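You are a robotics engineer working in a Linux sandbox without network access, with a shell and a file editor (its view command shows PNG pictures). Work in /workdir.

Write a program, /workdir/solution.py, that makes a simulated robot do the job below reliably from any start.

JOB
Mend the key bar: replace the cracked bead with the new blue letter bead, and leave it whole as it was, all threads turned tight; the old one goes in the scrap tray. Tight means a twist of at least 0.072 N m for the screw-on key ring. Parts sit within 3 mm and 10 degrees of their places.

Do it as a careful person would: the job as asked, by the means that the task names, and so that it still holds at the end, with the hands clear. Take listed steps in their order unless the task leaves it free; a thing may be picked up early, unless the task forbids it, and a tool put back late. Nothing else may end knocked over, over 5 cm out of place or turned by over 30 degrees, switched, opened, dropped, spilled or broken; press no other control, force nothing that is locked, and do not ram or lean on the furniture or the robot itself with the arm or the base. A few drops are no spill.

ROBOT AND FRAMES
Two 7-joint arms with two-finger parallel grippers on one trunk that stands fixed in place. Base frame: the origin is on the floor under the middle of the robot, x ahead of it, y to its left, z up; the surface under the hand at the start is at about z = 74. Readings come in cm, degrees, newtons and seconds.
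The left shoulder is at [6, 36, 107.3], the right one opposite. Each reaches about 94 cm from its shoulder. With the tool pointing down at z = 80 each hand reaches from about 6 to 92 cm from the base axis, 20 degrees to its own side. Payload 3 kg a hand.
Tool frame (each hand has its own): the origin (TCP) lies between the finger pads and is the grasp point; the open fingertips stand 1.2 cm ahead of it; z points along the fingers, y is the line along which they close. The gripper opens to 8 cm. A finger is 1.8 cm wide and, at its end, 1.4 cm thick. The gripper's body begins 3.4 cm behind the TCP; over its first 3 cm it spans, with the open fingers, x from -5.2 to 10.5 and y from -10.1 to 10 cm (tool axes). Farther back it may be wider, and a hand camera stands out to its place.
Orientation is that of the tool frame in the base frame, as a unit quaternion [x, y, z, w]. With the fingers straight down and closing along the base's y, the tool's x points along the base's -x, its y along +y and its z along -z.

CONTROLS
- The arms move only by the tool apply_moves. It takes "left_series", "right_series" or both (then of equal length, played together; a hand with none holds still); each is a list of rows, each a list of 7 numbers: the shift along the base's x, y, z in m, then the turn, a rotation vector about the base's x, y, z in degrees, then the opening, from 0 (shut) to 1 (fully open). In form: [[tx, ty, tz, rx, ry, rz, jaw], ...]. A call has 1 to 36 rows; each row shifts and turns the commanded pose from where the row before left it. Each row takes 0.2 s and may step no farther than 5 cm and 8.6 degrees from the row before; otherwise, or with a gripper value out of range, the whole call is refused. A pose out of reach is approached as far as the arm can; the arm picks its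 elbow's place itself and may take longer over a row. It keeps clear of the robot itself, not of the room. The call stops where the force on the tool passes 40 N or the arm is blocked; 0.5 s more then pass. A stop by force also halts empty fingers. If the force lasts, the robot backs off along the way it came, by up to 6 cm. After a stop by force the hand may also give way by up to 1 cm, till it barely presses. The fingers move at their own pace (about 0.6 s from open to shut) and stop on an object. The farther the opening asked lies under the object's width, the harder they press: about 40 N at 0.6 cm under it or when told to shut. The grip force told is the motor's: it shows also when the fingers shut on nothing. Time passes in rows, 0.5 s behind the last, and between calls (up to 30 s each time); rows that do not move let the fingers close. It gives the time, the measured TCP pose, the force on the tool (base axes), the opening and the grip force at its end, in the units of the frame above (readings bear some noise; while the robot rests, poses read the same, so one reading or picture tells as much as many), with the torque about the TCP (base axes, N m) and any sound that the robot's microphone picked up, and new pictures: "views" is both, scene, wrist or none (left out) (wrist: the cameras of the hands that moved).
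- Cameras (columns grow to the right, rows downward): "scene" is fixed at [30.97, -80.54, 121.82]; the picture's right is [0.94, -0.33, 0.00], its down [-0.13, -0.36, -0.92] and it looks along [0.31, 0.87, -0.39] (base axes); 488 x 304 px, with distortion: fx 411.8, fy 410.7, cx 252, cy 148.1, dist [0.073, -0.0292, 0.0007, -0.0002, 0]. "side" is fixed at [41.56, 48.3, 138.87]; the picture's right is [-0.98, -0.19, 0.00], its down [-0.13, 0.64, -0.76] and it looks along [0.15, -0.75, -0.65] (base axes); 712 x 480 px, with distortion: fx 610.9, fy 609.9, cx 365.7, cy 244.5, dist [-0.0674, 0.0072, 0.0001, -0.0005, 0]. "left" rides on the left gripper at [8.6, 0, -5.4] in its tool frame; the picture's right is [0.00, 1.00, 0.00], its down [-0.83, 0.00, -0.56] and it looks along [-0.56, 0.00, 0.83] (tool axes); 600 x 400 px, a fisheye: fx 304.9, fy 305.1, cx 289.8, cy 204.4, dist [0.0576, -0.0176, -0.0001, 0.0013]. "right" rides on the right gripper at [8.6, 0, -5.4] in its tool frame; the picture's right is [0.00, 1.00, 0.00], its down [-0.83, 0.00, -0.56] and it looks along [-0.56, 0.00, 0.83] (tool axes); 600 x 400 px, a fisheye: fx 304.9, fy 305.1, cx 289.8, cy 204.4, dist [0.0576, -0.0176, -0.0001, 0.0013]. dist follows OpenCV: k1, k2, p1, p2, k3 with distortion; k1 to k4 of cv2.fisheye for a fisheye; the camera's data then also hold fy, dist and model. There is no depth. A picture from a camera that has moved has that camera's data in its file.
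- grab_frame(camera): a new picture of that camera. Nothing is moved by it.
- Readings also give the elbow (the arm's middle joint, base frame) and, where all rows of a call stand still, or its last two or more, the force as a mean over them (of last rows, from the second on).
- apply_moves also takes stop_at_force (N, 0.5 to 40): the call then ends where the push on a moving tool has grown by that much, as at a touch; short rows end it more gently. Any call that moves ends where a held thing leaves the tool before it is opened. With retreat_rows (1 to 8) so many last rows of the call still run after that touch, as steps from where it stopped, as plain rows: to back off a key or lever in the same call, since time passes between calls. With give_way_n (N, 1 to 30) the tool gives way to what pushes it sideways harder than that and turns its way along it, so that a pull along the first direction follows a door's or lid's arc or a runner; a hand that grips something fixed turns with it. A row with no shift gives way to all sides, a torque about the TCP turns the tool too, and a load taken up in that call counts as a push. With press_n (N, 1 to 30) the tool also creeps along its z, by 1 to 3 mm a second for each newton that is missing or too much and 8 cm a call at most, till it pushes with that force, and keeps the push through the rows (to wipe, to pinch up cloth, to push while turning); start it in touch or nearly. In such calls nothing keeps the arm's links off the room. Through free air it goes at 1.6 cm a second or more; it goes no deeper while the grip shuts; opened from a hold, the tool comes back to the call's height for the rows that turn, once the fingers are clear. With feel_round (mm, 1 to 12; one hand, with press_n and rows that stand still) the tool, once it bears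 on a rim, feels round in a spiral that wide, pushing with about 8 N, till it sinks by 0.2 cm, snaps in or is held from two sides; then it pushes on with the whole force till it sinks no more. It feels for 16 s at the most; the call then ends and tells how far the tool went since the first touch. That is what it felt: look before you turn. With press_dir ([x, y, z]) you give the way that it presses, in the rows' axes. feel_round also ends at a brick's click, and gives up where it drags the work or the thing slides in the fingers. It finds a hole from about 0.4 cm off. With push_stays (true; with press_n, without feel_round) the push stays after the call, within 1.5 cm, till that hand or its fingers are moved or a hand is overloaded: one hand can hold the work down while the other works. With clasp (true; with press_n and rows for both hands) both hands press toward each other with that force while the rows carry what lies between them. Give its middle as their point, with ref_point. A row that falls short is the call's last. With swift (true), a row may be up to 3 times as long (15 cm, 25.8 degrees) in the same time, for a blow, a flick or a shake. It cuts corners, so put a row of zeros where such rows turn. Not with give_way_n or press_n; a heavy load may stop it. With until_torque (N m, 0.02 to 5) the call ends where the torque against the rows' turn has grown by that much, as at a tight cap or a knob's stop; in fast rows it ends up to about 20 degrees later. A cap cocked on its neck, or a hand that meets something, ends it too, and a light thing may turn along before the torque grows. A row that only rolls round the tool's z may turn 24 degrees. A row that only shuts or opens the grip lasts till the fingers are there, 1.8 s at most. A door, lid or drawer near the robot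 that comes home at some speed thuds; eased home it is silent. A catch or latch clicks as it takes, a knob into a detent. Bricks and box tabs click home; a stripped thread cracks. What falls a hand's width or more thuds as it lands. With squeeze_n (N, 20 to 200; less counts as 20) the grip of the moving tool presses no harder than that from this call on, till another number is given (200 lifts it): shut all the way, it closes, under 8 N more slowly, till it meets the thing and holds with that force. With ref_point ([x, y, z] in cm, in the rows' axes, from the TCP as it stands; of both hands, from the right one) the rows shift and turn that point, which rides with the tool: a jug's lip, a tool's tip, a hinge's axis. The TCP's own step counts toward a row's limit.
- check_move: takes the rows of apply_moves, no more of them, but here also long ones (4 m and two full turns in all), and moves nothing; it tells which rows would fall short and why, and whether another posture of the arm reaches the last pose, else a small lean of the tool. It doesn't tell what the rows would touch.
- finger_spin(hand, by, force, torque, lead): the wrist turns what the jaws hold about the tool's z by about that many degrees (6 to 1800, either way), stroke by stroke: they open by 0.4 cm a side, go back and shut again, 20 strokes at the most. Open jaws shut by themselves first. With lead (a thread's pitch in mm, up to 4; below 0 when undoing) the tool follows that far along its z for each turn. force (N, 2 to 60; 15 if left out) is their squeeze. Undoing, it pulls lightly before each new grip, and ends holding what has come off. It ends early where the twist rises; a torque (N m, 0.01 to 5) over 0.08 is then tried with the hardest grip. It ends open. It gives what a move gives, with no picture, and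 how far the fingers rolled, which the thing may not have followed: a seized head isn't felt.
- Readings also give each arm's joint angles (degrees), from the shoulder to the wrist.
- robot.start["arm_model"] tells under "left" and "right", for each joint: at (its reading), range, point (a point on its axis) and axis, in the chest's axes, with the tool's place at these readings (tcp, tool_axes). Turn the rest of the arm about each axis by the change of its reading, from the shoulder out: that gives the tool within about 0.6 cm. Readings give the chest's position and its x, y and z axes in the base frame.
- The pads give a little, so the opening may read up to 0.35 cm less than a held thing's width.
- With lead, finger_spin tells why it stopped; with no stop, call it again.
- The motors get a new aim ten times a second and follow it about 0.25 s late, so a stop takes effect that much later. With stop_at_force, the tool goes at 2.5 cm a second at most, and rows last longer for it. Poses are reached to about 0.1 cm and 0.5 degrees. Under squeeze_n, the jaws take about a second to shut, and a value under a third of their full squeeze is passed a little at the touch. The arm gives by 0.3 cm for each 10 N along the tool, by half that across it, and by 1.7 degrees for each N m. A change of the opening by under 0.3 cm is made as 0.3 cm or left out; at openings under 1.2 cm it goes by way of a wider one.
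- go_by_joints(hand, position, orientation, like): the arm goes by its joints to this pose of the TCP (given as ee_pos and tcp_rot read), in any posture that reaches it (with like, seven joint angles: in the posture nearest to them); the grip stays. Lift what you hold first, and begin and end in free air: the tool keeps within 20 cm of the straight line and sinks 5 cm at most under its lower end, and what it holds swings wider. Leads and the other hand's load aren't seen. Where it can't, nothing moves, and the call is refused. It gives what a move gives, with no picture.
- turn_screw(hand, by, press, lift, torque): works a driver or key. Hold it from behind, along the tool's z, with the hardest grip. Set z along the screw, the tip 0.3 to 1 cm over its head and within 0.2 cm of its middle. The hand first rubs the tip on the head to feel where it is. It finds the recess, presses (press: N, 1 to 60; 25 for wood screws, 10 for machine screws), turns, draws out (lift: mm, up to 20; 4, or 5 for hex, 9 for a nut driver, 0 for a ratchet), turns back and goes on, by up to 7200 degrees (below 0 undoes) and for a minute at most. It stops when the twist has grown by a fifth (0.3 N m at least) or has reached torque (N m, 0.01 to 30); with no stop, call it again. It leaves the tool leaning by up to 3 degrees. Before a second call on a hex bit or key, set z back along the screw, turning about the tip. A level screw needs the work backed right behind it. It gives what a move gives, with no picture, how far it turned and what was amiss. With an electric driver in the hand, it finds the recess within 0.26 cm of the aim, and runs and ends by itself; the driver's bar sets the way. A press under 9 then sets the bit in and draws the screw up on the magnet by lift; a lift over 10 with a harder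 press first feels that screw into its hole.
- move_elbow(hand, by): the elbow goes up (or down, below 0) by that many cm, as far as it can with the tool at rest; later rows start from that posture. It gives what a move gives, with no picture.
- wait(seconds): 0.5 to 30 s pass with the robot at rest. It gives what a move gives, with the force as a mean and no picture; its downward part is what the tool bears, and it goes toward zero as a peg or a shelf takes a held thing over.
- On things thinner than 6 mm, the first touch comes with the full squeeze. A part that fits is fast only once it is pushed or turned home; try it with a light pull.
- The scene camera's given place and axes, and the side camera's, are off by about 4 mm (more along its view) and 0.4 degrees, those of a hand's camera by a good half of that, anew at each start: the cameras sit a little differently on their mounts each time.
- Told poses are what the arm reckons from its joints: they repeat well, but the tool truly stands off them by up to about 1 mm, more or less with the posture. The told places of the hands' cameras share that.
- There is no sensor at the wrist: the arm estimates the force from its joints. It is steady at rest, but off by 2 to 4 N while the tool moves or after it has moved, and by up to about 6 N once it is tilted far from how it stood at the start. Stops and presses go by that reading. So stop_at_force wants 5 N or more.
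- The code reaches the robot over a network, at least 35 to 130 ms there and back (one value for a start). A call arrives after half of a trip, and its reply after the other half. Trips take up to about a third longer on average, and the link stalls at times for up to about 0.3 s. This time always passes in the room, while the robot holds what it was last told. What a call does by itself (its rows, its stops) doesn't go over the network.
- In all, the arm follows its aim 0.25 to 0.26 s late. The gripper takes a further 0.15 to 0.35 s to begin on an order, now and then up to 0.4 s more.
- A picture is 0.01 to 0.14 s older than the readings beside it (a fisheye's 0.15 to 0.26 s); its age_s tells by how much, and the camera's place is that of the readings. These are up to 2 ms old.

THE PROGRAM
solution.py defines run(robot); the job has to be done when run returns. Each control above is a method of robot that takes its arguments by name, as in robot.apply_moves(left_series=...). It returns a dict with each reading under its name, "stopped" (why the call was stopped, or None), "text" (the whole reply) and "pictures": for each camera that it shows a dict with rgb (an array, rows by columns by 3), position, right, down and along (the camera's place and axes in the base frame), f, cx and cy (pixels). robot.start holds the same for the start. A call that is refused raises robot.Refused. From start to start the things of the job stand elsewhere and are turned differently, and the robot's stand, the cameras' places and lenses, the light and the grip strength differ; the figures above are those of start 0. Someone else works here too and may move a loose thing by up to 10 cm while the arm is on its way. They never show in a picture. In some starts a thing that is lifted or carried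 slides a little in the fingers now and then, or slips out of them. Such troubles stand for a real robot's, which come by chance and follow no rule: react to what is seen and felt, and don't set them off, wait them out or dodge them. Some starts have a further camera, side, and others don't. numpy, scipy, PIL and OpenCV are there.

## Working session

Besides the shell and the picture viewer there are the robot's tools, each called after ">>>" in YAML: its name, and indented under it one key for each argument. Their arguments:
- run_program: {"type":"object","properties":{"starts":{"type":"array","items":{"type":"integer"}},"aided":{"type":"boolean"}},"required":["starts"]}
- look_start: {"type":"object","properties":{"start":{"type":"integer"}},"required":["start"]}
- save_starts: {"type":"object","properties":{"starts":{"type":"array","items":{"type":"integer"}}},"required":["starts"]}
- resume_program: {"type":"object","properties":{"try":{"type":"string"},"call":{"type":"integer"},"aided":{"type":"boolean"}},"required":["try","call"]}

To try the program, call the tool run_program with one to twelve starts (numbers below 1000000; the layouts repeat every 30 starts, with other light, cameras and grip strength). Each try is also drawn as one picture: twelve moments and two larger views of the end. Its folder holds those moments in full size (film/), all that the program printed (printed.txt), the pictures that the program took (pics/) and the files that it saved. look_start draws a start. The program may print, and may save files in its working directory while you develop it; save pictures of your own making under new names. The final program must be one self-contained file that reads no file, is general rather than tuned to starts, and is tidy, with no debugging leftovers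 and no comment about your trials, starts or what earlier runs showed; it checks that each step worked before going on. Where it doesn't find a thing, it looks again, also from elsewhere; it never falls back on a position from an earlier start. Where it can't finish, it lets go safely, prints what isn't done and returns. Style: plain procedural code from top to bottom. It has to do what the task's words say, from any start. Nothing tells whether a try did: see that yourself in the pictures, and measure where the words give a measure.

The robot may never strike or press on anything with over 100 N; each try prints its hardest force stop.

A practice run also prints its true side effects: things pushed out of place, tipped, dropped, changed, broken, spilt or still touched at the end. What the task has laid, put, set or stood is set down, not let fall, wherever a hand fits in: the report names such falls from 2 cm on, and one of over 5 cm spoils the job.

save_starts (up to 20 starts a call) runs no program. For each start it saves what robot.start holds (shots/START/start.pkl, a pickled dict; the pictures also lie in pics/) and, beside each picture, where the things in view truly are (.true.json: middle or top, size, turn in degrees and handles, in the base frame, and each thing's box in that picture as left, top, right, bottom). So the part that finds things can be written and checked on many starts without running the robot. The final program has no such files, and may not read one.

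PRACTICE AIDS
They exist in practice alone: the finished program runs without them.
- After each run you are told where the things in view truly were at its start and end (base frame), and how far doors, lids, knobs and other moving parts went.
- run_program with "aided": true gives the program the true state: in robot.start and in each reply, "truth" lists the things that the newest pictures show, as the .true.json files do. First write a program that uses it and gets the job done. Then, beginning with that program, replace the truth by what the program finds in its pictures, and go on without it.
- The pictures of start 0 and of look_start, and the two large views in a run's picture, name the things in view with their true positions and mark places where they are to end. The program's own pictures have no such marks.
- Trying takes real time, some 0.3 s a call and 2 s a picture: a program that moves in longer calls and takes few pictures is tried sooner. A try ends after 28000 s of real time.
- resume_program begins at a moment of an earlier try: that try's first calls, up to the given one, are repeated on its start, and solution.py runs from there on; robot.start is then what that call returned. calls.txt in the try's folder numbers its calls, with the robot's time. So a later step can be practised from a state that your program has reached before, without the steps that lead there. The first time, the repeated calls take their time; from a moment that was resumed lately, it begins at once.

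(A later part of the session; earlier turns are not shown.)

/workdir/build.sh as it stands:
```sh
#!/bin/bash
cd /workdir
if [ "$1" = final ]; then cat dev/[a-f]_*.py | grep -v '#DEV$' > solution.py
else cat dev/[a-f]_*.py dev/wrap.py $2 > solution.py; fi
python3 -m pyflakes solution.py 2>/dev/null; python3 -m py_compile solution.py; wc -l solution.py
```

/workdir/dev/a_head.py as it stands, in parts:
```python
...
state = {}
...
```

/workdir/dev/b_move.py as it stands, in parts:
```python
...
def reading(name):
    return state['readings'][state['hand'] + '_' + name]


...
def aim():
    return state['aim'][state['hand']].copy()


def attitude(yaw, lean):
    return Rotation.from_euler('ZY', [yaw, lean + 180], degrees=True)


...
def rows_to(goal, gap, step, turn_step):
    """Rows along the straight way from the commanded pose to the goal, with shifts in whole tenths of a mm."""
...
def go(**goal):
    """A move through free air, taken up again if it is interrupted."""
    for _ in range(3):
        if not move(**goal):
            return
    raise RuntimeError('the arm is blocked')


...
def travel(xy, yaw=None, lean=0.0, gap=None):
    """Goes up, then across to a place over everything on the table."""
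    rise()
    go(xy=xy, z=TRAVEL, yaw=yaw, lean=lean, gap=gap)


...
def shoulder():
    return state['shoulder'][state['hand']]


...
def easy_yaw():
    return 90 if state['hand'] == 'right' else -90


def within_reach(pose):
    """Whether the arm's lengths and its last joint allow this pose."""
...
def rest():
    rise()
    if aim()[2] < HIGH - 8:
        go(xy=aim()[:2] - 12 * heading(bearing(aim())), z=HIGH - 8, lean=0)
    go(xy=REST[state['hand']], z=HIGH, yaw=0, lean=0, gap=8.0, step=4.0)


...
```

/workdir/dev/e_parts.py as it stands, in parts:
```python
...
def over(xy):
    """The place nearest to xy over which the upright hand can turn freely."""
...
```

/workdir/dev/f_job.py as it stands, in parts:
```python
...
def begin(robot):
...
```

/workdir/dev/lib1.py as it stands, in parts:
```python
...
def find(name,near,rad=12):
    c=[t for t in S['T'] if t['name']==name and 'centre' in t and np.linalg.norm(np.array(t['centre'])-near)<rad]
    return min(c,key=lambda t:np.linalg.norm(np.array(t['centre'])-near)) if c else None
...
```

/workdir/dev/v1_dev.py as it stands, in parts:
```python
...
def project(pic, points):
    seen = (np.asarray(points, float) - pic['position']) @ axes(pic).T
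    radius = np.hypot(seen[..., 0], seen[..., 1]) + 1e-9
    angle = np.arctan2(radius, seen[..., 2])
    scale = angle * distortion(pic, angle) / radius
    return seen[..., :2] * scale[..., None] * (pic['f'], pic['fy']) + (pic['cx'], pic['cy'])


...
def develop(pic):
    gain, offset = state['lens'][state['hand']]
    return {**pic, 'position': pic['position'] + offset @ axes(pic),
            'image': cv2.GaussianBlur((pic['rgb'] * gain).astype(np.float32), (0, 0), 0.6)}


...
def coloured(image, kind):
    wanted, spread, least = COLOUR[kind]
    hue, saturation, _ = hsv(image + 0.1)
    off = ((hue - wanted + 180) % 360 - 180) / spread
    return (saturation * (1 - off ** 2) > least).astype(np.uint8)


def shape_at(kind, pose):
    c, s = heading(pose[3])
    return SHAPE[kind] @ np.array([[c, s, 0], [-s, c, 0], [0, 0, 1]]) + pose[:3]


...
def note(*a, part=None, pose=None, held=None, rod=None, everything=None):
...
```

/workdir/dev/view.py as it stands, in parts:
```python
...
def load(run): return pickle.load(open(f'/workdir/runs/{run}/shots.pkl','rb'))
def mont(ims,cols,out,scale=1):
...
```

```bash
cd /workdir && ls runs | tail -15; for s in 3 6; do echo == $s; tail -25 runs/012_start$s/log.txt | cut -c1-220; done; grep -n check_move runs/012_start6/calls.txt | tail -5 | cut -c1-300
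```

```text
010_start76
010_start77
010_start84
011_start0
011_start5
012_start11
012_start14
012_start16
012_start17
012_start19
012_start3
012_start4
012_start6
012_start7
012_start9
== 3
269 #204 rod [78.37 -6.45]  ERR [-0.13  0.05] yaw-87.0 tilt0
274 #211 fit new [ 87.97  -7.49  73.73 -17.23] 1.2  ERR [ 0.07  0.11 -0.27  2.77] tilt0
274 #211 hole 0.14378208 {(162.77047064174957): np.float32(-0.36930645), (252.77047064174957): np.float32(-0.09215248)}
286 #237 lens [149.68 129.   144.11] [-0.04 -0.02  0.04]
292 #243 fit new [ 88.16  -7.78  73.76 -18.71] 1.2  ERR [ 0.26 -0.18 -0.24  1.29] tilt0
292 #243 hole 0.22795594 {(71.28649563036241): np.float32(-0.009865761), (161.28649563036242): np.float32(-0.2706244)}
307 #251 fit new [ 87.99  -7.49  73.76 -17.74] 1.2  ERR [ 0.09  0.11 -0.24  2.26] tilt0
307 #251 hole 0.15524894 {(162.25549464533069): np.float32(-0.42065358), (252.25549464533069): np.float32(-0.18874002)}
322 #279 fit new [ 88.01  -7.78  73.93 -18.86] 1.4  ERR [ 0.11 -0.18 -0.07  1.14] tilt0
322 #279 hole 0.35336167 {(71.1385825763418): np.float32(-0.069396734), (161.1385825763418): np.float32(-0.6763276)}
335 #287 fit new [ 88.    -7.48  73.76 -17.11] 1.3  ERR [ 0.1   0.12 -0.24  2.89] tilt0
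335 #287 hole 0.14552367 {(162.89314224320432): np.float32(-0.44874084), (252.89314224320432): np.float32(-0.13361895)}
351 #315 fit new [ 88.24  -7.81  73.66 -18.47] 1.3  ERR [ 0.34 -0.21 -0.34  1.53] tilt0
351 #315 hole 0.1478774 {(71.52837662374188): np.float32(0.025553465), (161.52837662374188): np.float32(-0.15862882)}
364 #323 fit new [ 88.01  -7.53  73.77 -17.88] 1.1  ERR [ 0.11  0.07 -0.23  2.12] tilt0
364 #323 hole 0.22144997 {(162.12137088686228): np.float32(-0.37635744), (252.12137088686228): np.float32(-0.14045608)}
380 #351 fit new [ 88.22  -7.83  73.66 -14.15] 1.2  ERR [ 0.32 -0.23 -0.34  5.85] tilt0
380 #351 hole 0.14843082 {(75.8544538359384): np.float32(-0.032790303), (165.85445383593841): np.float32(-0.12624693)}
393 #359 fit new [ 87.9   -7.58  73.55 -16.93] 1.7  ERR [ 0.    0.02 -0.45  3.07] tilt0
393 #359 hole -0.07746065 {(163.0746864789211): np.float32(-0.15592957), (253.0746864789211): np.float32(-0.060302973)}
408 #387 fit new [ 88.26  -7.86  73.62 -18.86] 1.1  ERR [ 0.36 -0.26 -0.38  1.14] tilt0
408 #387 hole 0.17295611 {(71.13677607068362): np.float32(-0.03308773), (161.13677607068362): np.float32(-0.18435133)}
415 #391 right [('bead b', -87.0, 0, 75.2), ('flower', -87.0, 0, 77.2), ('letter', -87.0, 0, 78.1), ('letter', -87.0, 0, 79.5), ('letter', -87.0, 0, 80.9)]
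415 #391 scene [('bead b', -87.0, 0, 75.2), ('flower', -87.0, 0, 77.2), ('letter', -87.0, 0, 78.1), ('letter', -87.0, 0, 79.5), ('letter', -87.0, 0, 80.9)]
415 #391 END
== 6
148 #119 choice 8 0.0 [ 65.49  -7.03  75.62 180.     0.  ] 3.7 0.0
161 #123 setting ring -0.04 [-2.0, 0.5, 2.0]  HELD [ 0.11 -0.04 -1.58] yaw-10.0 tilt0
174 #132 fit star [78.47 -6.51 84.98 94.67] 0.9  ERR [-0.13 -0.01 -0.12  0.67] tilt0
174 #132 side 0 [9. 9. 9.] 0.0
178 #136 gripped star 2.28 22.3 [78.65 -6.51 86.42]  HELD [ 0.05  0.01 -1.32] yaw-86.0 tilt0 BAR z75.2 yaw-86.0 tilt0
181 #139 choice 10 0.0 [67.61  0.48 75.36 94.67  0.  ] 3.7 0.0
192 #143 setting star -0.02 [1.2, -2.0, 4.5]  HELD [ 0.02  0.   -1.34] yaw-86.0 tilt0
204 #152 fit red [78.42 -6.52 83.59 92.77] 0.6  ERR [-0.08 -0.02 -0.11 -1.23] tilt0
204 #152 side 19 [-0.03 -0.02 -0.01] 0.28
204 #152 side 18 [0.03 0.05 0.05] 0.26
204 #152 rod [78.44 -6.55]  ERR [-0.06 -0.05] yaw-86.0 tilt0
214 #162 gripped red 1.37 21.6 [78.52 -6.65 85.18]  HELD [-0.02  0.15 -1.48] yaw-87.0 tilt0 BAR z75.2 yaw-86.0 tilt0
217 #165 choice 10 0.0 [ 66.44 -12.55  75.45  92.77   0.  ] 3.0 0.0
228 #169 setting red 0.04 [-0.8, -1.3, 6.0]  HELD [-0.01  0.18 -1.49] yaw-87.0 tilt0
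239 #178 fit cracked [78.43 -6.51 82.15 92.49] 0.6  ERR [-0.07 -0.01 -0.15 -1.51] tilt0
239 #178 side 21 [0.   0.02 0.02] 0.24
239 #178 side 20 [-0.02 -0.01 -0.01] 0.22
239 #178 rod [78.45 -6.53]  ERR [-0.05 -0.03] yaw-86.0 tilt0
245 #182 gripped cracked 1.37 22.2 [78.45 -6.57 83.78]  HELD [ 0.05  0.07 -1.48] yaw-87.0 tilt0 BAR z75.2 yaw-86.0 tilt0
251 #186 tray [ 84.98  -1.24  74.4  100.  ] 0.84
251 #207 choice 9 0.0 [68.95  6.47 75.45  0.    0.  ] 3.0 0.0
266 #211 setting cracked 0.08 [-1.3, -2.1, 4.1]  HELD [ 0.1   0.01 -1.53] yaw-180.0 tilt0
276 #216 right [('bead b', -86.0, 0, 75.2), ('flower', -86.0, 0, 77.2), ('letter', -86.0, 0, 78.1), ('letter', -86.0, 0, 79.5), ('letter', -86.0, 0, 80.9)]
276 #216 scene [('bead b', -86.0, 0, 75.2), ('flower', -86.0, 0, 77.2), ('letter', -86.0, 0, 78.1), ('letter', -86.0, 0, 79.5), ('letter', -86.0, 0, 80.9)]
276 #216 END
203:203 254.2 s check_move
204:204 254.3 s check_move
205:205 254.4 s check_move
206:206 254.5 s check_move
207:207 254.7 s check_move
```

```bash
cd /workdir
cat > dev/x_reach.py <<'E'
import pickle
def margin(pose):
    axis = attitude(*pose[3:]).apply([0, 0, 1])
    way = np.asarray(pose[:3]) - 20.7 * axis - shoulder()
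    along = way @ axis
    return math.hypot(along, np.linalg.norm(way - along * axis) - 8.8)
def DEVRUN(robot):
    begin(robot); rest(); state['hand']='right'
    out=[]
    for hand in ('right','left'):
        if hand=='left':
            rest(); state['hand']='left'
        for xy in [(87.9,-7.6),(87.1,-0.8),(85.3,-1.1)]:
            travel(over(xy), easy_yaw()); go(yaw=easy_yaw())
            note('at', aim(), reading('joint angles'))
            for yaw in range(90,241,30):
                yaw = yaw if hand=='right' else -yaw
                for lean in (17,23,29,35,41,46):
                    pose=np.array([*xy,75.7,yaw,lean])
                    if margin(pose)>74: continue
                    rows = rows_to(pose, 8, 10.0, 30.0)
                    t=robot.check_move(**{hand+'_series':rows})['text']
                    note(hand, pose, round(margin(pose),1), within_reach(pose), len(rows), t.replace('\n',' | ')[:400])
E
./build.sh dev dev/x_reach.py
```

```text
1183 solution.py
```

>>> run_program:
  starts: [3]
  aided: true

```text
start 3: the program ran to its end; ended at 2 s after 3 calls; force stops 0; side effects: none; picture: runs/013_start3/film.png
truly, at the start (base frame, cm): flower bead middle [78.5, -6.5, 77.6], turned -90.0 degrees; letter bead middle [78.5, -6.5, 78.8], turned -90.0 degrees; letter bead middle [78.5, -6.5, 80.2], turned -90.0 degrees; letter bead middle [78.5, -6.5, 81.6], turned -90.0 degrees; letter bead middle [87.9, -7.6, 74.7], turned -20.0 degrees; letter bead middle [78.5, -6.5, 84.4], turned -90.0 degrees; star bead middle [78.6, -6.5, 85.5], turned -90.0 degrees; screw-on key ring middle [78.5, -6.6, 88.0], turned -90.0 degrees; cracked bead middle [78.5, -6.5, 83.0], turned -90.0 degrees; scrap tray top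 [75.2, 2.6, 74.4], turned 38.0 degrees; capsule cup middle [65.5, -44.0, 75.3], turned -90.0 degrees; capsule cup middle [64.5, -52.5, 75.3], turned -90.0 degrees; scrap tray middle [75.2, 2.6, 75.1], turned 38.0 degrees; capsule cup middle [75.0, -44.0, 75.3], turned -90.0 degrees; spare bead middle [75.5, -28.8, 75.6], turned -86.0 degrees; felt bead board middle [75.5, -26.5, 74.5], turned -90.0 degrees
truly, at the end (base frame, cm): flower bead middle [78.5, -6.5, 77.6], turned -90.0 degrees; letter bead middle [78.5, -6.5, 78.8], turned -90.0 degrees; letter bead middle [78.5, -6.5, 80.2], turned -90.0 degrees; letter bead middle [78.5, -6.5, 81.6], turned -90.0 degrees; letter bead middle [87.9, -7.6, 74.7], turned -20.0 degrees; letter bead middle [78.5, -6.5, 84.4], turned -90.0 degrees; star bead middle [78.6, -6.5, 85.5], turned -90.0 degrees; screw-on key ring middle [78.5, -6.6, 88.0], turned -90.0 degrees; cracked bead middle [78.5, -6.5, 83.0], turned -90.0 degrees; scrap tray top [75.2, 2.6, 74.4], turned 38.0 degrees; capsule cup middle [65.5, -44.0, 75.3], turned -90.0 degrees; capsule cup middle [64.5, -52.5, 75.3], turned -90.0 degrees; capsule cup middle [75.0, -44.0, 75.3], turned -90.0 degrees; spare bead middle [75.5, -28.8, 75.6], turned -86.0 degrees; felt bead board middle [75.5, -26.5, 74.5], turned -90.0 degrees; capsule cup middle [74.0, -52.5, 75.3], turned -90.0 degrees
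):
  File "solution.py", line 1153, in run
    try: (DEVRUN if 'DEVRUN' in globals() else _run)(Wrap(robot))
         ~~~~~~~~~~~~~~~~~~~~~~~~~~~~~~~~~~~~~~~~~~~^^^^^^^^^^^^^
  File "solution.py", line 1174, in DEVRUN
    travel(over(xy), easy_yaw()); go(yaw=easy_yaw())
           ~~~~^^^^
  File "solution.py", line 658, in over
    if within_reach((*place, TRAVEL, 0, 0)) and before_card(place) > 8:
                                                ~~~~~~~~~~~^^^^^^^
  File "solution.py", line 489, in before_card
    foot, behind = state['card']
                   ~~~~~^^^^^^^^
KeyError: 'card'
```

```bash
cd /workdir && sed -i "s/    out=\[\]/    state['card']=(np.array([94.,0]),heading(0))/" dev/x_reach.py && ./build.sh dev dev/x_reach.py
```

```text
1183 solution.py
```

>>> run_program:
  starts: [3]

```text
start 3: the program ran to its end; ended at 30 s after 89 calls; force stops 0; side effects: none; picture: runs/014_start3/film.png
truly, at the start (base frame, cm): flower bead middle [78.5, -6.5, 77.6], turned -90.0 degrees; letter bead middle [78.5, -6.5, 78.8], turned -90.0 degrees; letter bead middle [78.5, -6.5, 80.2], turned -90.0 degrees; letter bead middle [78.5, -6.5, 81.6], turned -90.0 degrees; letter bead middle [87.9, -7.6, 74.7], turned -20.0 degrees; letter bead middle [78.5, -6.5, 84.4], turned -90.0 degrees; star bead middle [78.6, -6.5, 85.5], turned -90.0 degrees; screw-on key ring middle [78.5, -6.6, 88.0], turned -90.0 degrees; cracked bead middle [78.5, -6.5, 83.0], turned -90.0 degrees; scrap tray top [75.2, 2.6, 74.4], turned 38.0 degrees; capsule cup middle [65.5, -44.0, 75.3], turned -90.0 degrees; capsule cup middle [64.5, -52.5, 75.3], turned -90.0 degrees; scrap tray middle [75.2, 2.6, 75.1], turned 38.0 degrees; capsule cup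 middle [75.0, -44.0, 75.3], turned -90.0 degrees; spare bead middle [75.5, -28.8, 75.6], turned -86.0 degrees; felt bead board middle [75.5, -26.5, 74.5], turned -90.0 degrees
truly, at the end (base frame, cm): flower bead middle [78.5, -6.5, 77.6], turned -90.0 degrees; letter bead middle [78.5, -6.5, 78.8], turned -90.0 degrees; letter bead middle [78.5, -6.5, 80.2], turned -90.0 degrees; letter bead middle [78.5, -6.5, 81.6], turned -90.0 degrees; letter bead middle [87.9, -7.6, 74.7], turned -20.0 degrees; letter bead middle [78.5, -6.5, 84.4], turned -90.0 degrees; star bead middle [78.6, -6.5, 85.5], turned -90.0 degrees; screw-on key ring middle [78.5, -6.6, 88.0], turned -90.0 degrees; cracked bead middle [78.5, -6.5, 83.0], turned -90.0 degrees; scrap tray top [75.2, 2.6, 74.4], turned 38.0 degrees; scrap tray middle [75.2, 2.6, 75.1], turned 38.0 degrees; spare bead middle [75.5, -19.6, 75.6], turned -89.0 degrees; leaflet middle [103.1, -18.8, 87.3], turned -94.0 degrees; felt bead board middle [75.5, -26.5, 74.5], turned -90.0 degrees; spare bead middle [75.5, -28.8, 75.6], turned -86.0 degrees; capsule cup middle [65.5, -44.0, 75.3], turned -90.0 degrees
```

```bash
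cd /workdir; cut -c1-330 runs/014_start3/log.txt | head -24
```

```text
6 #3 at [81.29 -9.89 92.7  90.    0.  ] [13.5, 62.6, 13.5, 42.2, -12.4, 76.4, -67.0]
6 #4 right [ 87.9  -7.6  75.7 150.   29. ] 73.7 False 3 right hand would fall short: row 1, 2, 3 (row 1: the arm is stretched; short by 3.9 cm and 14.0 degrees; no clear posture reaches the last pose from here)
6 #5 right [ 87.9  -7.6  75.7 150.   35. ] 73.1 False 3 right hand would fall short: row 1, 2, 3 (row 1: the arm is stretched; short by 4.0 cm and 15.0 degrees; no clear posture reaches the last pose from here)
6 #6 right [ 87.9  -7.6  75.7 150.   41. ] 72.6 False 3 right hand would fall short: row 1, 2, 3 (row 1: the arm is stretched; short by 4.0 cm and 16.0 degrees; no clear posture reaches the last pose from here)
6 #7 right [ 87.9  -7.6  75.7 150.   46. ] 72.3 False 3 right hand would fall short: row 1, 2, 3 (row 1: the arm is stretched; short by 4.1 cm and 16.0 degrees; no clear posture reaches the last pose from here)
6 #8 right [ 87.9  -7.6  75.7 180.   17. ] 73.9 False 4 right hand would fall short: row 1, 2, 3, 4 (row 1: the arm is stretched; short by 1.6 cm and 8.0 degrees; no clear posture reaches the last pose from here)
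6 #9 right [ 87.9  -7.6  75.7 180.   23. ] 72.6 False 4 right hand would fall short: row 1, 2, 3, 4 (row 1: the arm is stretched; short by 2.0 cm and 10.0 degrees; no clear posture reaches the last pose from here)
6 #10 right [ 87.9  -7.6  75.7 180.   29. ] 71.6 True 4 right hand would fall short: row 1, 2 (row 1: the arm is stretched; short by 2.1 cm and 11.0 degrees; another posture of the arm reaches the last pose)
6 #11 right [ 87.9  -7.6  75.7 180.   35. ] 70.8 True 4 right hand would fall short: row 1, 2 (row 1: the arm is stretched; short by 1.6 cm and 8.0 degrees; another posture of the arm reaches the last pose)
6 #12 right [ 87.9  -7.6  75.7 180.   41. ] 70.2 True 4 right hand would fall short: row 1, 2 (row 1: the arm is stretched; short by 2.1 cm and 11.0 degrees; another posture of the arm reaches the last pose)
6 #13 right [ 87.9  -7.6  75.7 180.   46. ] 69.9 True 4 right hand would fall short: row 1, 2 (row 1: the arm is stretched; short by 2.1 cm and 11.0 degrees; another posture of the arm reaches the last pose)
6 #14 right [ 87.9  -7.6  75.7 210.   17. ] 73.7 False 5 right hand would fall short: row 1, 2, 3, 4, 5 (row 1: the arm is stretched; short by 0.5 cm and 3.0 degrees; no clear posture reaches the last pose from here)
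6 #15 right [ 87.9  -7.6  75.7 210.   23. ] 72.4 False 5 right hand would fall short: row 1, 2, 5 (row 1: the arm is stretched; short by 0.5 cm and 3.0 degrees; no clear posture reaches the last pose from here)
6 #16 right [ 87.9  -7.6  75.7 210.   29. ] 71.3 True 5 right hand would fall short: row 1 (row 1: the arm is stretched; short by 0.5 cm and 3.0 degrees; another posture of the arm reaches the last pose)
6 #17 right [ 87.9  -7.6  75.7 210.   35. ] 70.5 True 5 every row is in reach
6 #18 right [ 87.9  -7.6  75.7 210.   41. ] 70.0 True 5 every row is in reach
6 #19 right [ 87.9  -7.6  75.7 210.   46. ] 69.8 True 5 every row is in reach
6 #20 right [ 87.9  -7.6  75.7 240.   23. ] 73.8 False 6 right hand would fall short: row 6 (row 6: the arm is stretched; short by 2.4 cm and 20.0 degrees; no clear posture reaches the last pose from here)
6 #21 right [ 87.9  -7.6  75.7 240.   29. ] 72.9 False 6 right hand would fall short: row 6 (row 6: joint 2, 7 at its end (1 is at the shoulder); short by 1.2 cm and 10.0 degrees; no clear posture reaches the last pose from here)
6 #22 right [ 87.9  -7.6  75.7 240.   35. ] 72.2 False 6 right hand would fall short: row 6 (row 6: joint 2, 7 at its end (1 is at the shoulder); short by 1.0 cm and 8.0 degrees; no clear posture reaches the last pose from here)
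6 #23 right [ 87.9  -7.6  75.7 240.   41. ] 71.6 False 6 right hand would fall short: row 6 (row 6: joint 2, 7 at its end (1 is at the shoulder); short by 1.1 cm and 8.0 degrees; another posture of the arm reaches the last pose)
6 #24 right [ 87.9  -7.6  75.7 240.   46. ] 71.3 False 6 right hand would fall short: row 6 (row 6: joint 2, 7 at its end (1 is at the shoulder); short by 1.2 cm and 10.0 degrees; another posture of the arm reaches the last pose)
10 #26 at [78.84 -4.38 92.7  90.    0.  ] [17.2, 60.8, 13.9, 45.4, -12.6, 75.0, -62.4]
10 #27 right [ 87.1  -0.8  75.7 180.   29. ] 73.4 False 4 right hand would fall short: row 1, 2, 3, 4 (row 1: the arm is stretched; short by 2.5 cm and 12.0 degrees; no clear posture reaches the last pose from here)
```

```bash
cd /workdir && python3 - <<'E'
import re
for l in open('runs/014_start3/log.txt'):
    m=re.match(r'\d+ #\d+ (right|left) (\[.*?\]) ([\d.]+) (\w+) (\d+) (.*)',l)
    if not m: print(l[:120].strip()); continue
    h,p,mg,w,n,t=m.groups()
    r=re.search(r'short: row ([\d, ]+)',t); rows=re.findall(r'\d+',r.group(1)) if r else []
    last=n not in rows
    if last or w=='True': print(h,p,mg,w,'LASTOK' if last else 'LASTBAD',rows, t[t.find('('):][:70] if not last else '')
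E
```

```text
6 #3 at [81.29 -9.89 92.7  90.    0.  ] [13.5, 62.6, 13.5, 42.2, -12.4, 76.4, -67.0]
right [ 87.9  -7.6  75.7 180.   29. ] 71.6 True LASTOK ['1', '2'] 
right [ 87.9  -7.6  75.7 180.   35. ] 70.8 True LASTOK ['1', '2'] 
right [ 87.9  -7.6  75.7 180.   41. ] 70.2 True LASTOK ['1', '2'] 
right [ 87.9  -7.6  75.7 180.   46. ] 69.9 True LASTOK ['1', '2'] 
right [ 87.9  -7.6  75.7 210.   29. ] 71.3 True LASTOK ['1'] 
right [ 87.9  -7.6  75.7 210.   35. ] 70.5 True LASTOK [] 
right [ 87.9  -7.6  75.7 210.   41. ] 70.0 True LASTOK [] 
right [ 87.9  -7.6  75.7 210.   46. ] 69.8 True LASTOK [] 
10 #26 at [78.84 -4.38 92.7  90.    0.  ] [17.2, 60.8, 13.9, 45.4, -12.6, 75.0, -62.4]
right [ 87.1  -0.8  75.7 180.   41. ] 72.0 False LASTOK ['1', '2', '3'] 
right [ 87.1  -0.8  75.7 180.   46. ] 71.7 True LASTOK ['1', '2'] 
right [ 87.1  -0.8  75.7 210.   35. ] 72.1 False LASTOK ['1', '2'] 
right [ 87.1  -0.8  75.7 210.   41. ] 71.6 True LASTOK ['1', '2'] 
right [ 87.1  -0.8  75.7 210.   46. ] 71.4 True LASTOK ['1', '2'] 
12 #39 at [78.89 -3.92 92.7  90.    0.  ] [17.9, 62.3, 13.8, 42.7, -12.7, 76.2, -62.3]
right [ 85.3  -1.1  75.7 180.   29. ] 71.7 True LASTOK ['1', '2', '3'] 
right [ 85.3  -1.1  75.7 180.   35. ] 70.9 True LASTOK ['1', '2'] 
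right [ 85.3  -1.1  75.7 180.   41. ] 70.3 True LASTOK ['1', '2'] 
right [ 85.3  -1.1  75.7 180.   46. ] 70.0 True LASTOK ['1', '2'] 
right [ 85.3  -1.1  75.7 210.   29. ] 71.2 True LASTOK ['1', '2'] 
right [ 85.3  -1.1  75.7 210.   35. ] 70.4 True LASTOK ['1', '2'] 
right [ 85.3  -1.1  75.7 210.   41. ] 69.9 True LASTOK ['1'] 
right [ 85.3  -1.1  75.7 210.   46. ] 69.7 True LASTOK ['1'] 
25 #62 at [ 76.42  -1.49  92.7  -90.     0.  ] [22.9, 61.3, 11.4, 44.3, -10.2, 74.9, -58.9]
27 #64 at [ 78.9    2.92  92.7  -90.     0.  ] [19.8, 63.1, 11.0, 41.0, -10.0, 76.3, -62.8]
left [  87.1   -0.8   75.7 -210.    41. ] 72.2 False LASTOK ['1', '2', '3'] 
left [  87.1   -0.8   75.7 -210.    46. ] 72.0 False LASTOK ['1', '2'] 
29 #75 at [ 78.05   2.29  92.7  -90.     0.  ] [19.9, 60.2, 11.3, 46.2, -10.0, 74.0, -61.8]
left [  85.3   -1.1   75.7 -180.    35. ] 71.9 False LASTOK ['1', '2', '3'] 
left [  85.3   -1.1   75.7 -180.    41. ] 71.3 True LASTOK ['1', '2'] 
left [  85.3   -1.1   75.7 -180.    46. ] 70.9 True LASTOK ['1', '2'] 
left [  85.3   -1.1   75.7 -210.    29. ] 72.1 False LASTOK ['1', '2'] 
left [  85.3   -1.1   75.7 -210.    35. ] 71.3 True LASTOK ['1', '2'] 
left [  85.3   -1.1   75.7 -210.    41. ] 70.8 True LASTOK ['1', '2'] 
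left [  85.3   -1.1   75.7 -210.    46. ] 70.6 True LASTOK ['1', '2'] 
29 #89 END
```

```bash
cd /workdir && for d in runs/011_* runs/012_*; do echo $d $(grep 'lift test' $d/log.txt | awk '{printf "%s/%s  ", $5, $6}'); done; grep -B1 -A3 'lift test' runs/012_start7/log.txt | cut -c1-200 | head -40
```

```text
runs/011_start0 0.55/0.52 0.55/0.56 0.5/0.52 0.6/0.62 0.55/0.53 0.0/0.64 0.55/0.6
runs/011_start5 0.55/0.62 0.55/0.48 0.65/0.53 0.6/0.57 0.5/0.45 0.1/0.52 0.45/0.52
runs/012_start11 0.65/0.64 0.6/0.64 0.6/0.6 0.5/0.58 0.6/0.58 0.05/0.59
runs/012_start14 0.5/0.49 0.45/0.49 0.45/0.52 0.55/0.53 0.55/0.55 0.2/0.58
runs/012_start16 0.55/0.55 0.5/0.49 0.55/0.56 0.5/0.49 0.6/0.55 0.05/0.51
runs/012_start17 0.45/0.48 0.5/0.49 0.6/0.51 0.6/0.52 0.5/0.49 0.05/0.55 0.55/0.58
runs/012_start19 0.5/0.56 0.55/0.58 0.6/0.55 0.55/0.54 0.55/0.62 0.0/0.54 0.6/0.56
runs/012_start3 0.45/0.53 0.5/0.49 0.45/0.48 0.5/0.47 0.5/0.46 -0.05/0.55
runs/012_start4 0.5/0.53 0.55/0.54 0.55/0.59 0.55/0.53 0.55/0.56 0.15/0.54 0.2/0.59
runs/012_start6 0.55/0.56 0.5/0.51 0.6/0.5 0.6/0.55 0.55/0.5 -0.05/0.6
runs/012_start7 0.6/0.58 0.5/0.53 0.55/0.52 0.5/0.49 0.6/0.53 0.15/0.59
runs/012_start9 0.55/0.52 0.55/0.56 0.6/0.6 0.6/0.54 0.55/0.57 -0.05/0.6 0.45/0.51
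31 #26 gripped ring 1.43 26.0 [ 68.58 -21.53  87.58]  HELD [ 0.02 -0.07 -1.58] yaw-90.0 tilt1 BAR z75.2 yaw-90.0 tilt1
89 #66 lift test 0.6 0.58 1.43  HELD [ 0.14  0.03 -1.63] yaw179.0 tilt1 BAR z75.8 yaw-87.0 tilt1
101 #76 lift test 0.5 0.53 1.43  HELD [ 0.23 -0.02 -1.64] yaw-1.0 tilt1 BAR z75.7 yaw-87.0 tilt1
112 #86 lift test 0.55 0.52 1.43  HELD [ 0.23  0.06 -1.67] yaw178.0 tilt1 BAR z75.7 yaw-87.0 tilt1
123 #96 lift test 0.5 0.49 1.43  HELD [ 0.26  0.02 -1.66] yaw-2.0 tilt1 BAR z75.7 yaw-87.0 tilt1
135 #106 lift test 0.6 0.53 1.43  HELD [ 0.24  0.01 -1.59] yaw177.0 tilt1 BAR z75.7 yaw-87.0 tilt1
146 #116 lift test 0.15 0.59 1.41  HELD [ 0.22  0.03 -1.54] yaw-3.0 tilt1 BAR z75.2 yaw-87.0 tilt0
149 #118 STOP  ['heard: thud'] [68.65, -21.52, 88.25] [-1.9, 2.5, -0.2]
176 #143 right [('bead b', -87.0, 0, 75.2), ('flower', -87.0, 0, 77.2), ('letter', -87.0, 0, 78.1), ('letter', -87.0, 0, 79.5), ('letter', -87.0, 0, 80.9), ('letter', -87.0, 0, 83.7), ('star b', -87.0
176 #143 scene [('bead b', -87.0, 0, 75.2), ('flower', -87.0, 0, 77.2), ('letter', -87.0, 0, 78.1), ('letter', -87.0, 0, 79.5), ('letter', -87.0, 0, 80.9), ('letter', -87.0, 0, 83.7), ('star b', -87.0
```

```bash
cd /workdir && N=30 python3 dig.py 012 16 9; grep -n 'fit new\|hole\|choice\|setting\|STOP' runs/012_start16/log.txt | cut -c1-200 | tail -40; ls runs/012_start16/pics | tail -50 | tr '\n' ' '
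```

```text
012_start16  off2250 END be-87 fl-86 le-86 le-86 le-86 377s
     [147s#117] setting ring 1.82 [-1.3, -0.5, 4.5]  HELD [ 0.1   0.06 -1.84] yaw-3.0 tilt0
     [224s#163] STOP the force on the tool passed its limit   [55.55, -6.06, 75.43] [-0.5, 0.9, 1.4]
     [280s#209] fit new [ 73.83  -4.03  73.63 -31.61] 3.7  ERR [ 0.13 -0.03 -0.37 -8.61] tilt90
     [295s#223] fit new [ 73.84  -4.    73.67 -30.19] 3.1  ERR [ 0.14 -0.   -0.33 -7.19] tilt90
     [295s#224] choice 2 77.4 [ 73.61  -4.41  75.67  59.81 -18.  ] 2.4 [-0.15  0.    1.07] 37.8
     [295s#225] choice 890 1.6 [ 74.28  -4.16  75.59 159.81 -10.  ] 3.0 [-0.3   0.    0.95] 0.0
     [312s#234] choice 72 0.2 [ 58.     0.46  75.59 189.81 -10.  ] 3.0 0.0
     [333s#245] fit new [57.72  0.39 73.18 13.88] 5.0  ERR [ 0.22 -0.01 -0.82  3.88] tilt90
     [348s#259] fit new [57.75  0.38 73.14 15.55] 4.5  ERR [ 0.25 -0.02 -0.86  5.55] tilt90
     [364s#273] fit new [57.71  0.43 73.24 15.72] 4.3  ERR [ 0.21  0.03 -0.76  5.72] tilt90
012_start9  off2246 spin12@128 spin13@116 END be-92 fl-90 le-90 le-90 le-90 le180 le-91 st-89 sc-94 742s
     [412s#316] fit star [63.55 -7.96 73.54 21.81] 3.6  ERR [-0.15 -0.06 -0.46 -1.19] tilt0
     [430s#330] fit star [63.74 -7.95 73.15 24.07] 4.3  ERR [ 0.04 -0.05 -0.85  1.07] tilt0
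     [479s#375] SLID aim star 0 0 [ 0.03  0.04 -1.25] yaw-86.0 tilt0 BAR 
16:136 #113 choice 8 0.0 [ 69.05   6.37  75.62 180.     0.  ] 3.7 0.0
17:146 #115 STOP stopped in row 33 (right hand): the force on the tool changed by as mu  [69.07, 6.42, 77.47] [-0.2, 0.1, 1.4]
18:147 #117 setting ring 1.82 [-1.3, -0.5, 4.5]  HELD [ 0.1   0.06 -1.84] yaw-3.0 tilt0
19:149 #119 choice 8 0.0 [ 62.55   5.37  75.62 180.     0.  ] 3.7 0.0
20:161 #122 STOP stopped in row 8 (right hand): the force on the tool changed by as muc  [62.66, 5.43, 75.84] [-2.0, 1.9, -0.3]
21:163 #124 setting ring 0.22 [-2.5, 1.7, 3.7]  HELD [ 0.09  0.09 -1.84] yaw-3.0 tilt0
25:183 #140 choice 10 0.0 [69.17  6.38 75.36 95.84  0.  ] 3.7 0.0
26:194 #144 setting star -0.02 [-1.0, 1.8, 0.7]  HELD [-0.04  0.12 -1.34] yaw-84.0 tilt0
32:213 #160 choice 10 0.0 [55.51 -6.12 75.45 92.63  0.  ] 3.0 0.0
33:224 #163 STOP stopped in row 8 (right hand): the force on the tool passed its limit   [55.55, -6.06, 75.43] [-0.5, 0.9, 1.4]
34:225 #165 setting red -0.02 [-0.6, 0.9, 2.7]  HELD [-0.06  0.05 -1.43] yaw-88.0 tilt0
41:249 #185 choice 550 0.0 [66.53 13.81 75.85  0.    0.  ] 2.3 0.0
42:260 #189 setting cracked -0.0 [0.3, 1.6, 2.8]  HELD [-0.03  0.04 -1.45] yaw179.0 tilt0
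48:280 #209 fit new [ 73.83  -4.03  73.63 -31.61] 3.7  ERR [ 0.13 -0.03 -0.37 -8.61] tilt90
49:295 #223 fit new [ 73.84  -4.    73.67 -30.19] 3.1  ERR [ 0.14 -0.   -0.33 -7.19] tilt90
50:295 #223 hole -0.43786025 {(149.81416274026253): np.float32(0.07979804), (239.81416274026253): np.float32(0.104974985)}
51:295 #224 choice 2 77.4 [ 73.61  -4.41  75.67  59.81 -18.  ] 2.4 [-0.15  0.    1.07] 37.8
52:295 #225 choice 890 1.6 [ 74.28  -4.16  75.59 159.81 -10.  ] 3.0 [-0.3   0.    0.95] 0.0
54:312 #234 choice 72 0.2 [ 58.     0.46  75.59 189.81 -10.  ] 3.0 0.0
55:324 #238 setting new 0.01 [0.2, 0.2, 5.4]  HELD [-0.53 -0.05 -1.6 ] yaw100.0 tilt91
56:333 #245 fit new [57.72  0.39 73.18 13.88] 5.0  ERR [ 0.22 -0.01 -0.82  3.88] tilt90
57:348 #259 fit new [57.75  0.38 73.14 15.55] 4.5  ERR [ 0.25 -0.02 -0.86  5.55] tilt90
58:364 #273 fit new [57.71  0.43 73.24 15.72] 4.3  ERR [ 0.21  0.03 -0.76  5.72] tilt90
251_right.json 251_right.png 255_right.json 255_right.png 257_right.json 257_right.png 266_right.json 266_right.png 274_right.json 274_right.png 279_right.json 279_right.png 281_right.json 281_right.png 283_right.json 283_right.png 285_right.json 285_right.png 287_right.json 287_right.png 290_right.json 290_right.png 294_right.json 294_right.png 296_right.json 296_right.png 298_right.json 298_right.png 300_right.json 300_right.png 302_right.json 302_right.png 304_right.json 304_right.png 309_right.json 309_right.png 311_right.json 311_right.png 313_right.json 313_right.png 315_right.json 315_right.png 317_right.json 317_right.png 319_right.json 319_right.png 322_right.json 322_right.png 323_scene.json 323_scene.png 
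```

```bash
cd /workdir && cat dev/view.py dev/off.py | head -70; cat runs/012_start16/pics/300_right.json | head -c 700; grep -n . runs/012_start16/calls.txt | sed -n '205,212p;243,247p'
```

```text
import pickle,sys,numpy as np,cv2
def load(run): return pickle.load(open(f'/workdir/runs/{run}/shots.pkl','rb'))
def mont(ims,cols,out,scale=1):
    ims=[cv2.resize(i,None,fx=scale,fy=scale,interpolation=cv2.INTER_CUBIC if scale>1 else cv2.INTER_AREA) for i in ims]
    h=max(i.shape[0] for i in ims); w=max(i.shape[1] for i in ims); n=-(-len(ims)//cols)
    M=np.zeros((n*h,cols*w,3),np.uint8)
    for k,i in enumerate(ims):
        if i.ndim==2: i=np.dstack([i]*3)
        M[k//cols*h:k//cols*h+i.shape[0],k%cols*w:k%cols*w+i.shape[1]]=i
    cv2.imwrite(out,M[:,:,::-1])
# offline harness: loads the program's parts
import sys,pickle,numpy as np; sys.path.insert(0,'/workdir/dev')
from view import load,mont
np.set_printoptions(precision=2,suppress=True,linewidth=200)
VERB=[0]
def note(*a,**k):
    if VERB[0]: print('   ',*a)
import glob
for f in sorted(glob.glob('/workdir/dev/[a-f]_*.py')): exec(open(f).read())
def setup(SH,tags=('survey','open')):
    state.update(hand='right',lens={})
    Q=[q for q in SH if q['tag'] in tags]; state['readings']=Q[-1]['r']; calibrate([q['pic'] for q in Q])
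    return [develop(q['pic']) for q in Q]
def true(SH,name,cond=lambda t:True):
    for q in SH:
        for t in q['truth']:
            if t['name']==name and 'centre' in t and cond(t): return t
{"position": [57.43, 0.08, 115.44], "right": [0.0024, 1.0, -0.0021], "down": [0.8275, -0.0008, 0.5615], "along": [0.5615, -0.0031, -0.8275], "f": 304.9, "cx": 289.8, "cy": 204.4, "fy": 305.1, "dist": [0.0576, -0.0176, -0.0001, 0.0013], "model": "fisheye", "age_s": 0.229}205:205 277.0 s apply_moves
206:206 277.8 s apply_moves
207:207 278.2 s grab_frame
208:208 279.6 s apply_moves
209:209 280.0 s grab_frame
210:210 282.3 s apply_moves
211:211 282.7 s grab_frame
212:212 284.1 s apply_moves
243:243 331.8 s grab_frame
244:244 333.2 s apply_moves
245:245 333.6 s grab_frame
246:246 335.3 s apply_moves
247:247 335.7 s grab_frame
```

```bash
cd /workdir && cat > dev/tp.py <<'E'
# try-picture helpers
exec(open('/workdir/dev/off.py').read())
import json,re,os
def tpics(run,hand='right'):
    L=[l for l in open(f'/workdir/runs/{run}/log.txt') if ' lens ' in l]
    n=[float(x) for x in re.findall(r'-?\d+\.?\d*',L[0 if hand=='right' else -1].split('lens')[1])]
    state.update(hand=hand,lens={hand:(1/np.array(n[:3]),np.array(n[3:6]))})
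    P={}
    for f in sorted(glob.glob(f'/workdir/runs/{run}/pics/*_{hand}.json')):
        p=json.load(open(f)); p={k:np.array(v) if isinstance(v,list) else v for k,v in p.items()}
        p['rgb']=cv2.imread(f[:-4]+'png')[:,:,::-1]
        P[int(os.path.basename(f).split('_')[0])]=p
    return P
def crop(p,pt,r=40,s=4,kind=None,pose=None):
    d=develop(p); c=project(d,pt).astype(int)
    im=np.pad(d['image'],((r+200,)*2,(r+200,)*2,(0,0)))[c[1]+200:c[1]+200+2*r,c[0]+200:c[0]+200+2*r]
    im=cv2.resize(im,None,fx=s,fy=s,interpolation=cv2.INTER_CUBIC)
    o=np.clip(im*150,0,255).astype(np.uint8)
    if kind:
        cs,_=cv2.findContours(coloured(im,kind),cv2.RETR_LIST,cv2.CHAIN_APPROX_NONE); cv2.drawContours(o,cs,-1,(0,255,0),1)
        if pose is not None:
            h=cv2.convexHull(((project(d,shape_at(kind,np.array(pose,float)))-c+r+.5)*s-.5).astype(np.int32)); cv2.polylines(o,[h],True,(255,255,0),1)
    return o
E
python3 - <<'E'
exec(open('/workdir/dev/tp.py').read())
P=tpics('012_start16')
for k,p in P.items():
    if k>200: print(k,p['position'],end=' | ')
E
```

```text
202 [59.95 -6.53 95.1 ] | 204 [ 68.4  -15.22  94.97] | 211 [ 68.69 -15.15  89.19] | 215 [57.87 13.33 98.11] | 221 [57.93 13.87 81.26] | 226 [57.89 13.83 98.1 ] | 228 [66.48  5.29 98.13] | 233 [59.93 -6.58 95.04] | 235 [ 68.48 -15.14  95.07] | 240 [ 73.16 -12.51  98.13] | 242 [64.67 -4.01 98.14] | 244 [ 41.37   0.04 115.37] | 246 [ 57.42  -0.01 115.41] | 249 [ 57.35 -26.03 115.38] | 251 [ 41.4  -25.98 115.43] | 255 [64.66 -4.1  98.09] | 257 [ 73.27 -12.62  98.11] | 266 [83.05 -7.42 79.45] | 274 [67.24  2.09 79.5 ] | 279 [57.99 -8.12 98.18] | 281 [49.4   0.46 98.16] | 283 [ 41.36   0.06 115.38] | 285 [ 57.4   -0.06 115.39] | 287 [ 57.32 -26.01 115.37] | 290 [ 41.38 -25.98 115.4 ] | 294 [48.58  0.19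 98.12] | 296 [57.11 -8.35 98.15] | 298 [ 41.39   0.1  115.45] | 300 [ 57.43   0.08 115.44] | 302 [ 57.39 -25.98 115.42] | 304 [ 41.35 -25.98 115.43] | 309 [48.69  0.18 98.1 ] | 311 [57.28 -8.39 98.14] | 313 [ 41.37   0.08 115.4 ] | 315 [ 57.41   0.04 115.35] | 317 [ 57.34 -25.98 115.38] | 319 [ 41.35 -25.99 115.4 ] | 322 [ 33.34 -36.02 115.35] | 
```

```bash
cd /workdir && python3 - <<'E'
exec(open('/workdir/dev/tp.py').read())
P=tpics('012_start16')
ims=[crop(P[k],(73.7,-4.0,74.7),22,8,'new',(73.7,-4.0,74,-23)) for k in (240,242)]+[crop(P[k],(57.5,.4,74.7),22,8,'new',(57.5,.4,74,10)) for k in (279,281)]
P=tpics('012_start9')
for k,p in P.items():
    if 330<k<400: print(k,p['position'],end=' | ')
mont(ims,4,'v/a.png')
E
```

```text
337 [ 79.11 -10.14  94.31] | 339 [ 79.12 -10.15  92.89] | 342 [ 79.1  -10.11  90.54] | 348 [69.87 -1.59 94.95] | 350 [ 78.45 -10.2   95.  ] | 355 [ 63.63 -16.6   98.06] | 357 [55.   -8.05 98.06] | 359 [ 41.43  -0.07 115.39] | 361 [ 57.43  -0.09 115.38] | 363 [ 57.39 -26.07 115.38] | 366 [ 41.47 -26.04 115.38] | 370 [54.54 -8.07 98.05] | 372 [ 63.08 -16.7   98.  ] | 374 [ 41.45  -0.07 115.37] | 376 [ 57.41  -0.16 115.33] | 378 [ 57.44 -26.16 115.35] | 380 [ 41.48 -26.12 115.31] | 385 [54.55 -8.16 98.06] | 387 [ 63.1  -16.72  98.11] | 392 [54.99 -8.6  84.26] | 394 [ 64.03 -16.63  84.22] | 
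```

View /workdir/v/a.png

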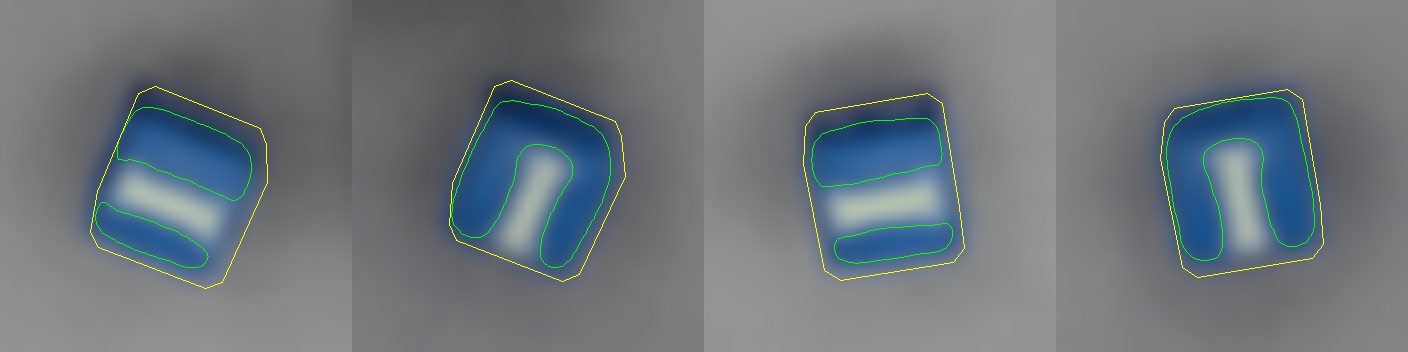

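```bash
cd /workdir && grep -n 'fit star\|setting' runs/012_start9/log.txt | cut -c1-200; python3 - <<'E'
exec(open('/workdir/dev/tp.py').read())
P=tpics('012_start9')
ims=[crop(P[k],(63.7,-7.9,74.4),30,6,'star',(63.7,-7.9,74,23)) for k in (355,357,370,372)]
mont(ims,4,'v/a.png')
E
```

```text
17:157 #117 setting ring -0.06 [-0.5, -3.0, 2.9]  HELD [ 0.14 -0.04 -1.56] yaw-12.0 tilt0
18:170 #126 fit star [78.43 -1.51 85.05 94.94] 1.1  ERR [-0.17 -0.01 -0.05 -0.06] tilt0
22:190 #137 setting star -0.03 [-0.9, -1.8, 5.9]  HELD [-0.04  0.09 -1.33] yaw-85.0 tilt0
29:221 #157 setting red -0.02 [1.0, -0.9, 5.2]  HELD [-0.07  0.07 -1.43] yaw-86.0 tilt1
37:256 #179 setting cracked -0.02 [-0.8, -2.8, 4.2]  HELD [ 0.12 -0.04 -1.43] yaw-180.0 tilt0
48:306 #213 setting new -0.02 [-0.1, -1.2, 4.8]  HELD [ 0.    0.08 -1.43] yaw157.0 tilt0
75:412 #316 fit star [63.55 -7.96 73.54 21.81] 3.6  ERR [-0.15 -0.06 -0.46 -1.19] tilt0
76:430 #330 fit star [63.74 -7.95 73.15 24.07] 4.3  ERR [ 0.04 -0.05 -0.85  1.07] tilt0
77:448 #344 fit star [63.57 -7.94 73.51 21.29] 1.8  ERR [-0.13 -0.04 -0.49 -1.71] tilt0
79:455 #351 fit star [63.45 -7.98 73.96 23.59] 1.3  ERR [-0.25 -0.08 -0.04  0.59] tilt0
85:492 #387 fit star [78.42 -1.52 85.04 93.27] 0.9  ERR [-0.18 -0.02 -0.06 -0.73] tilt0
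```

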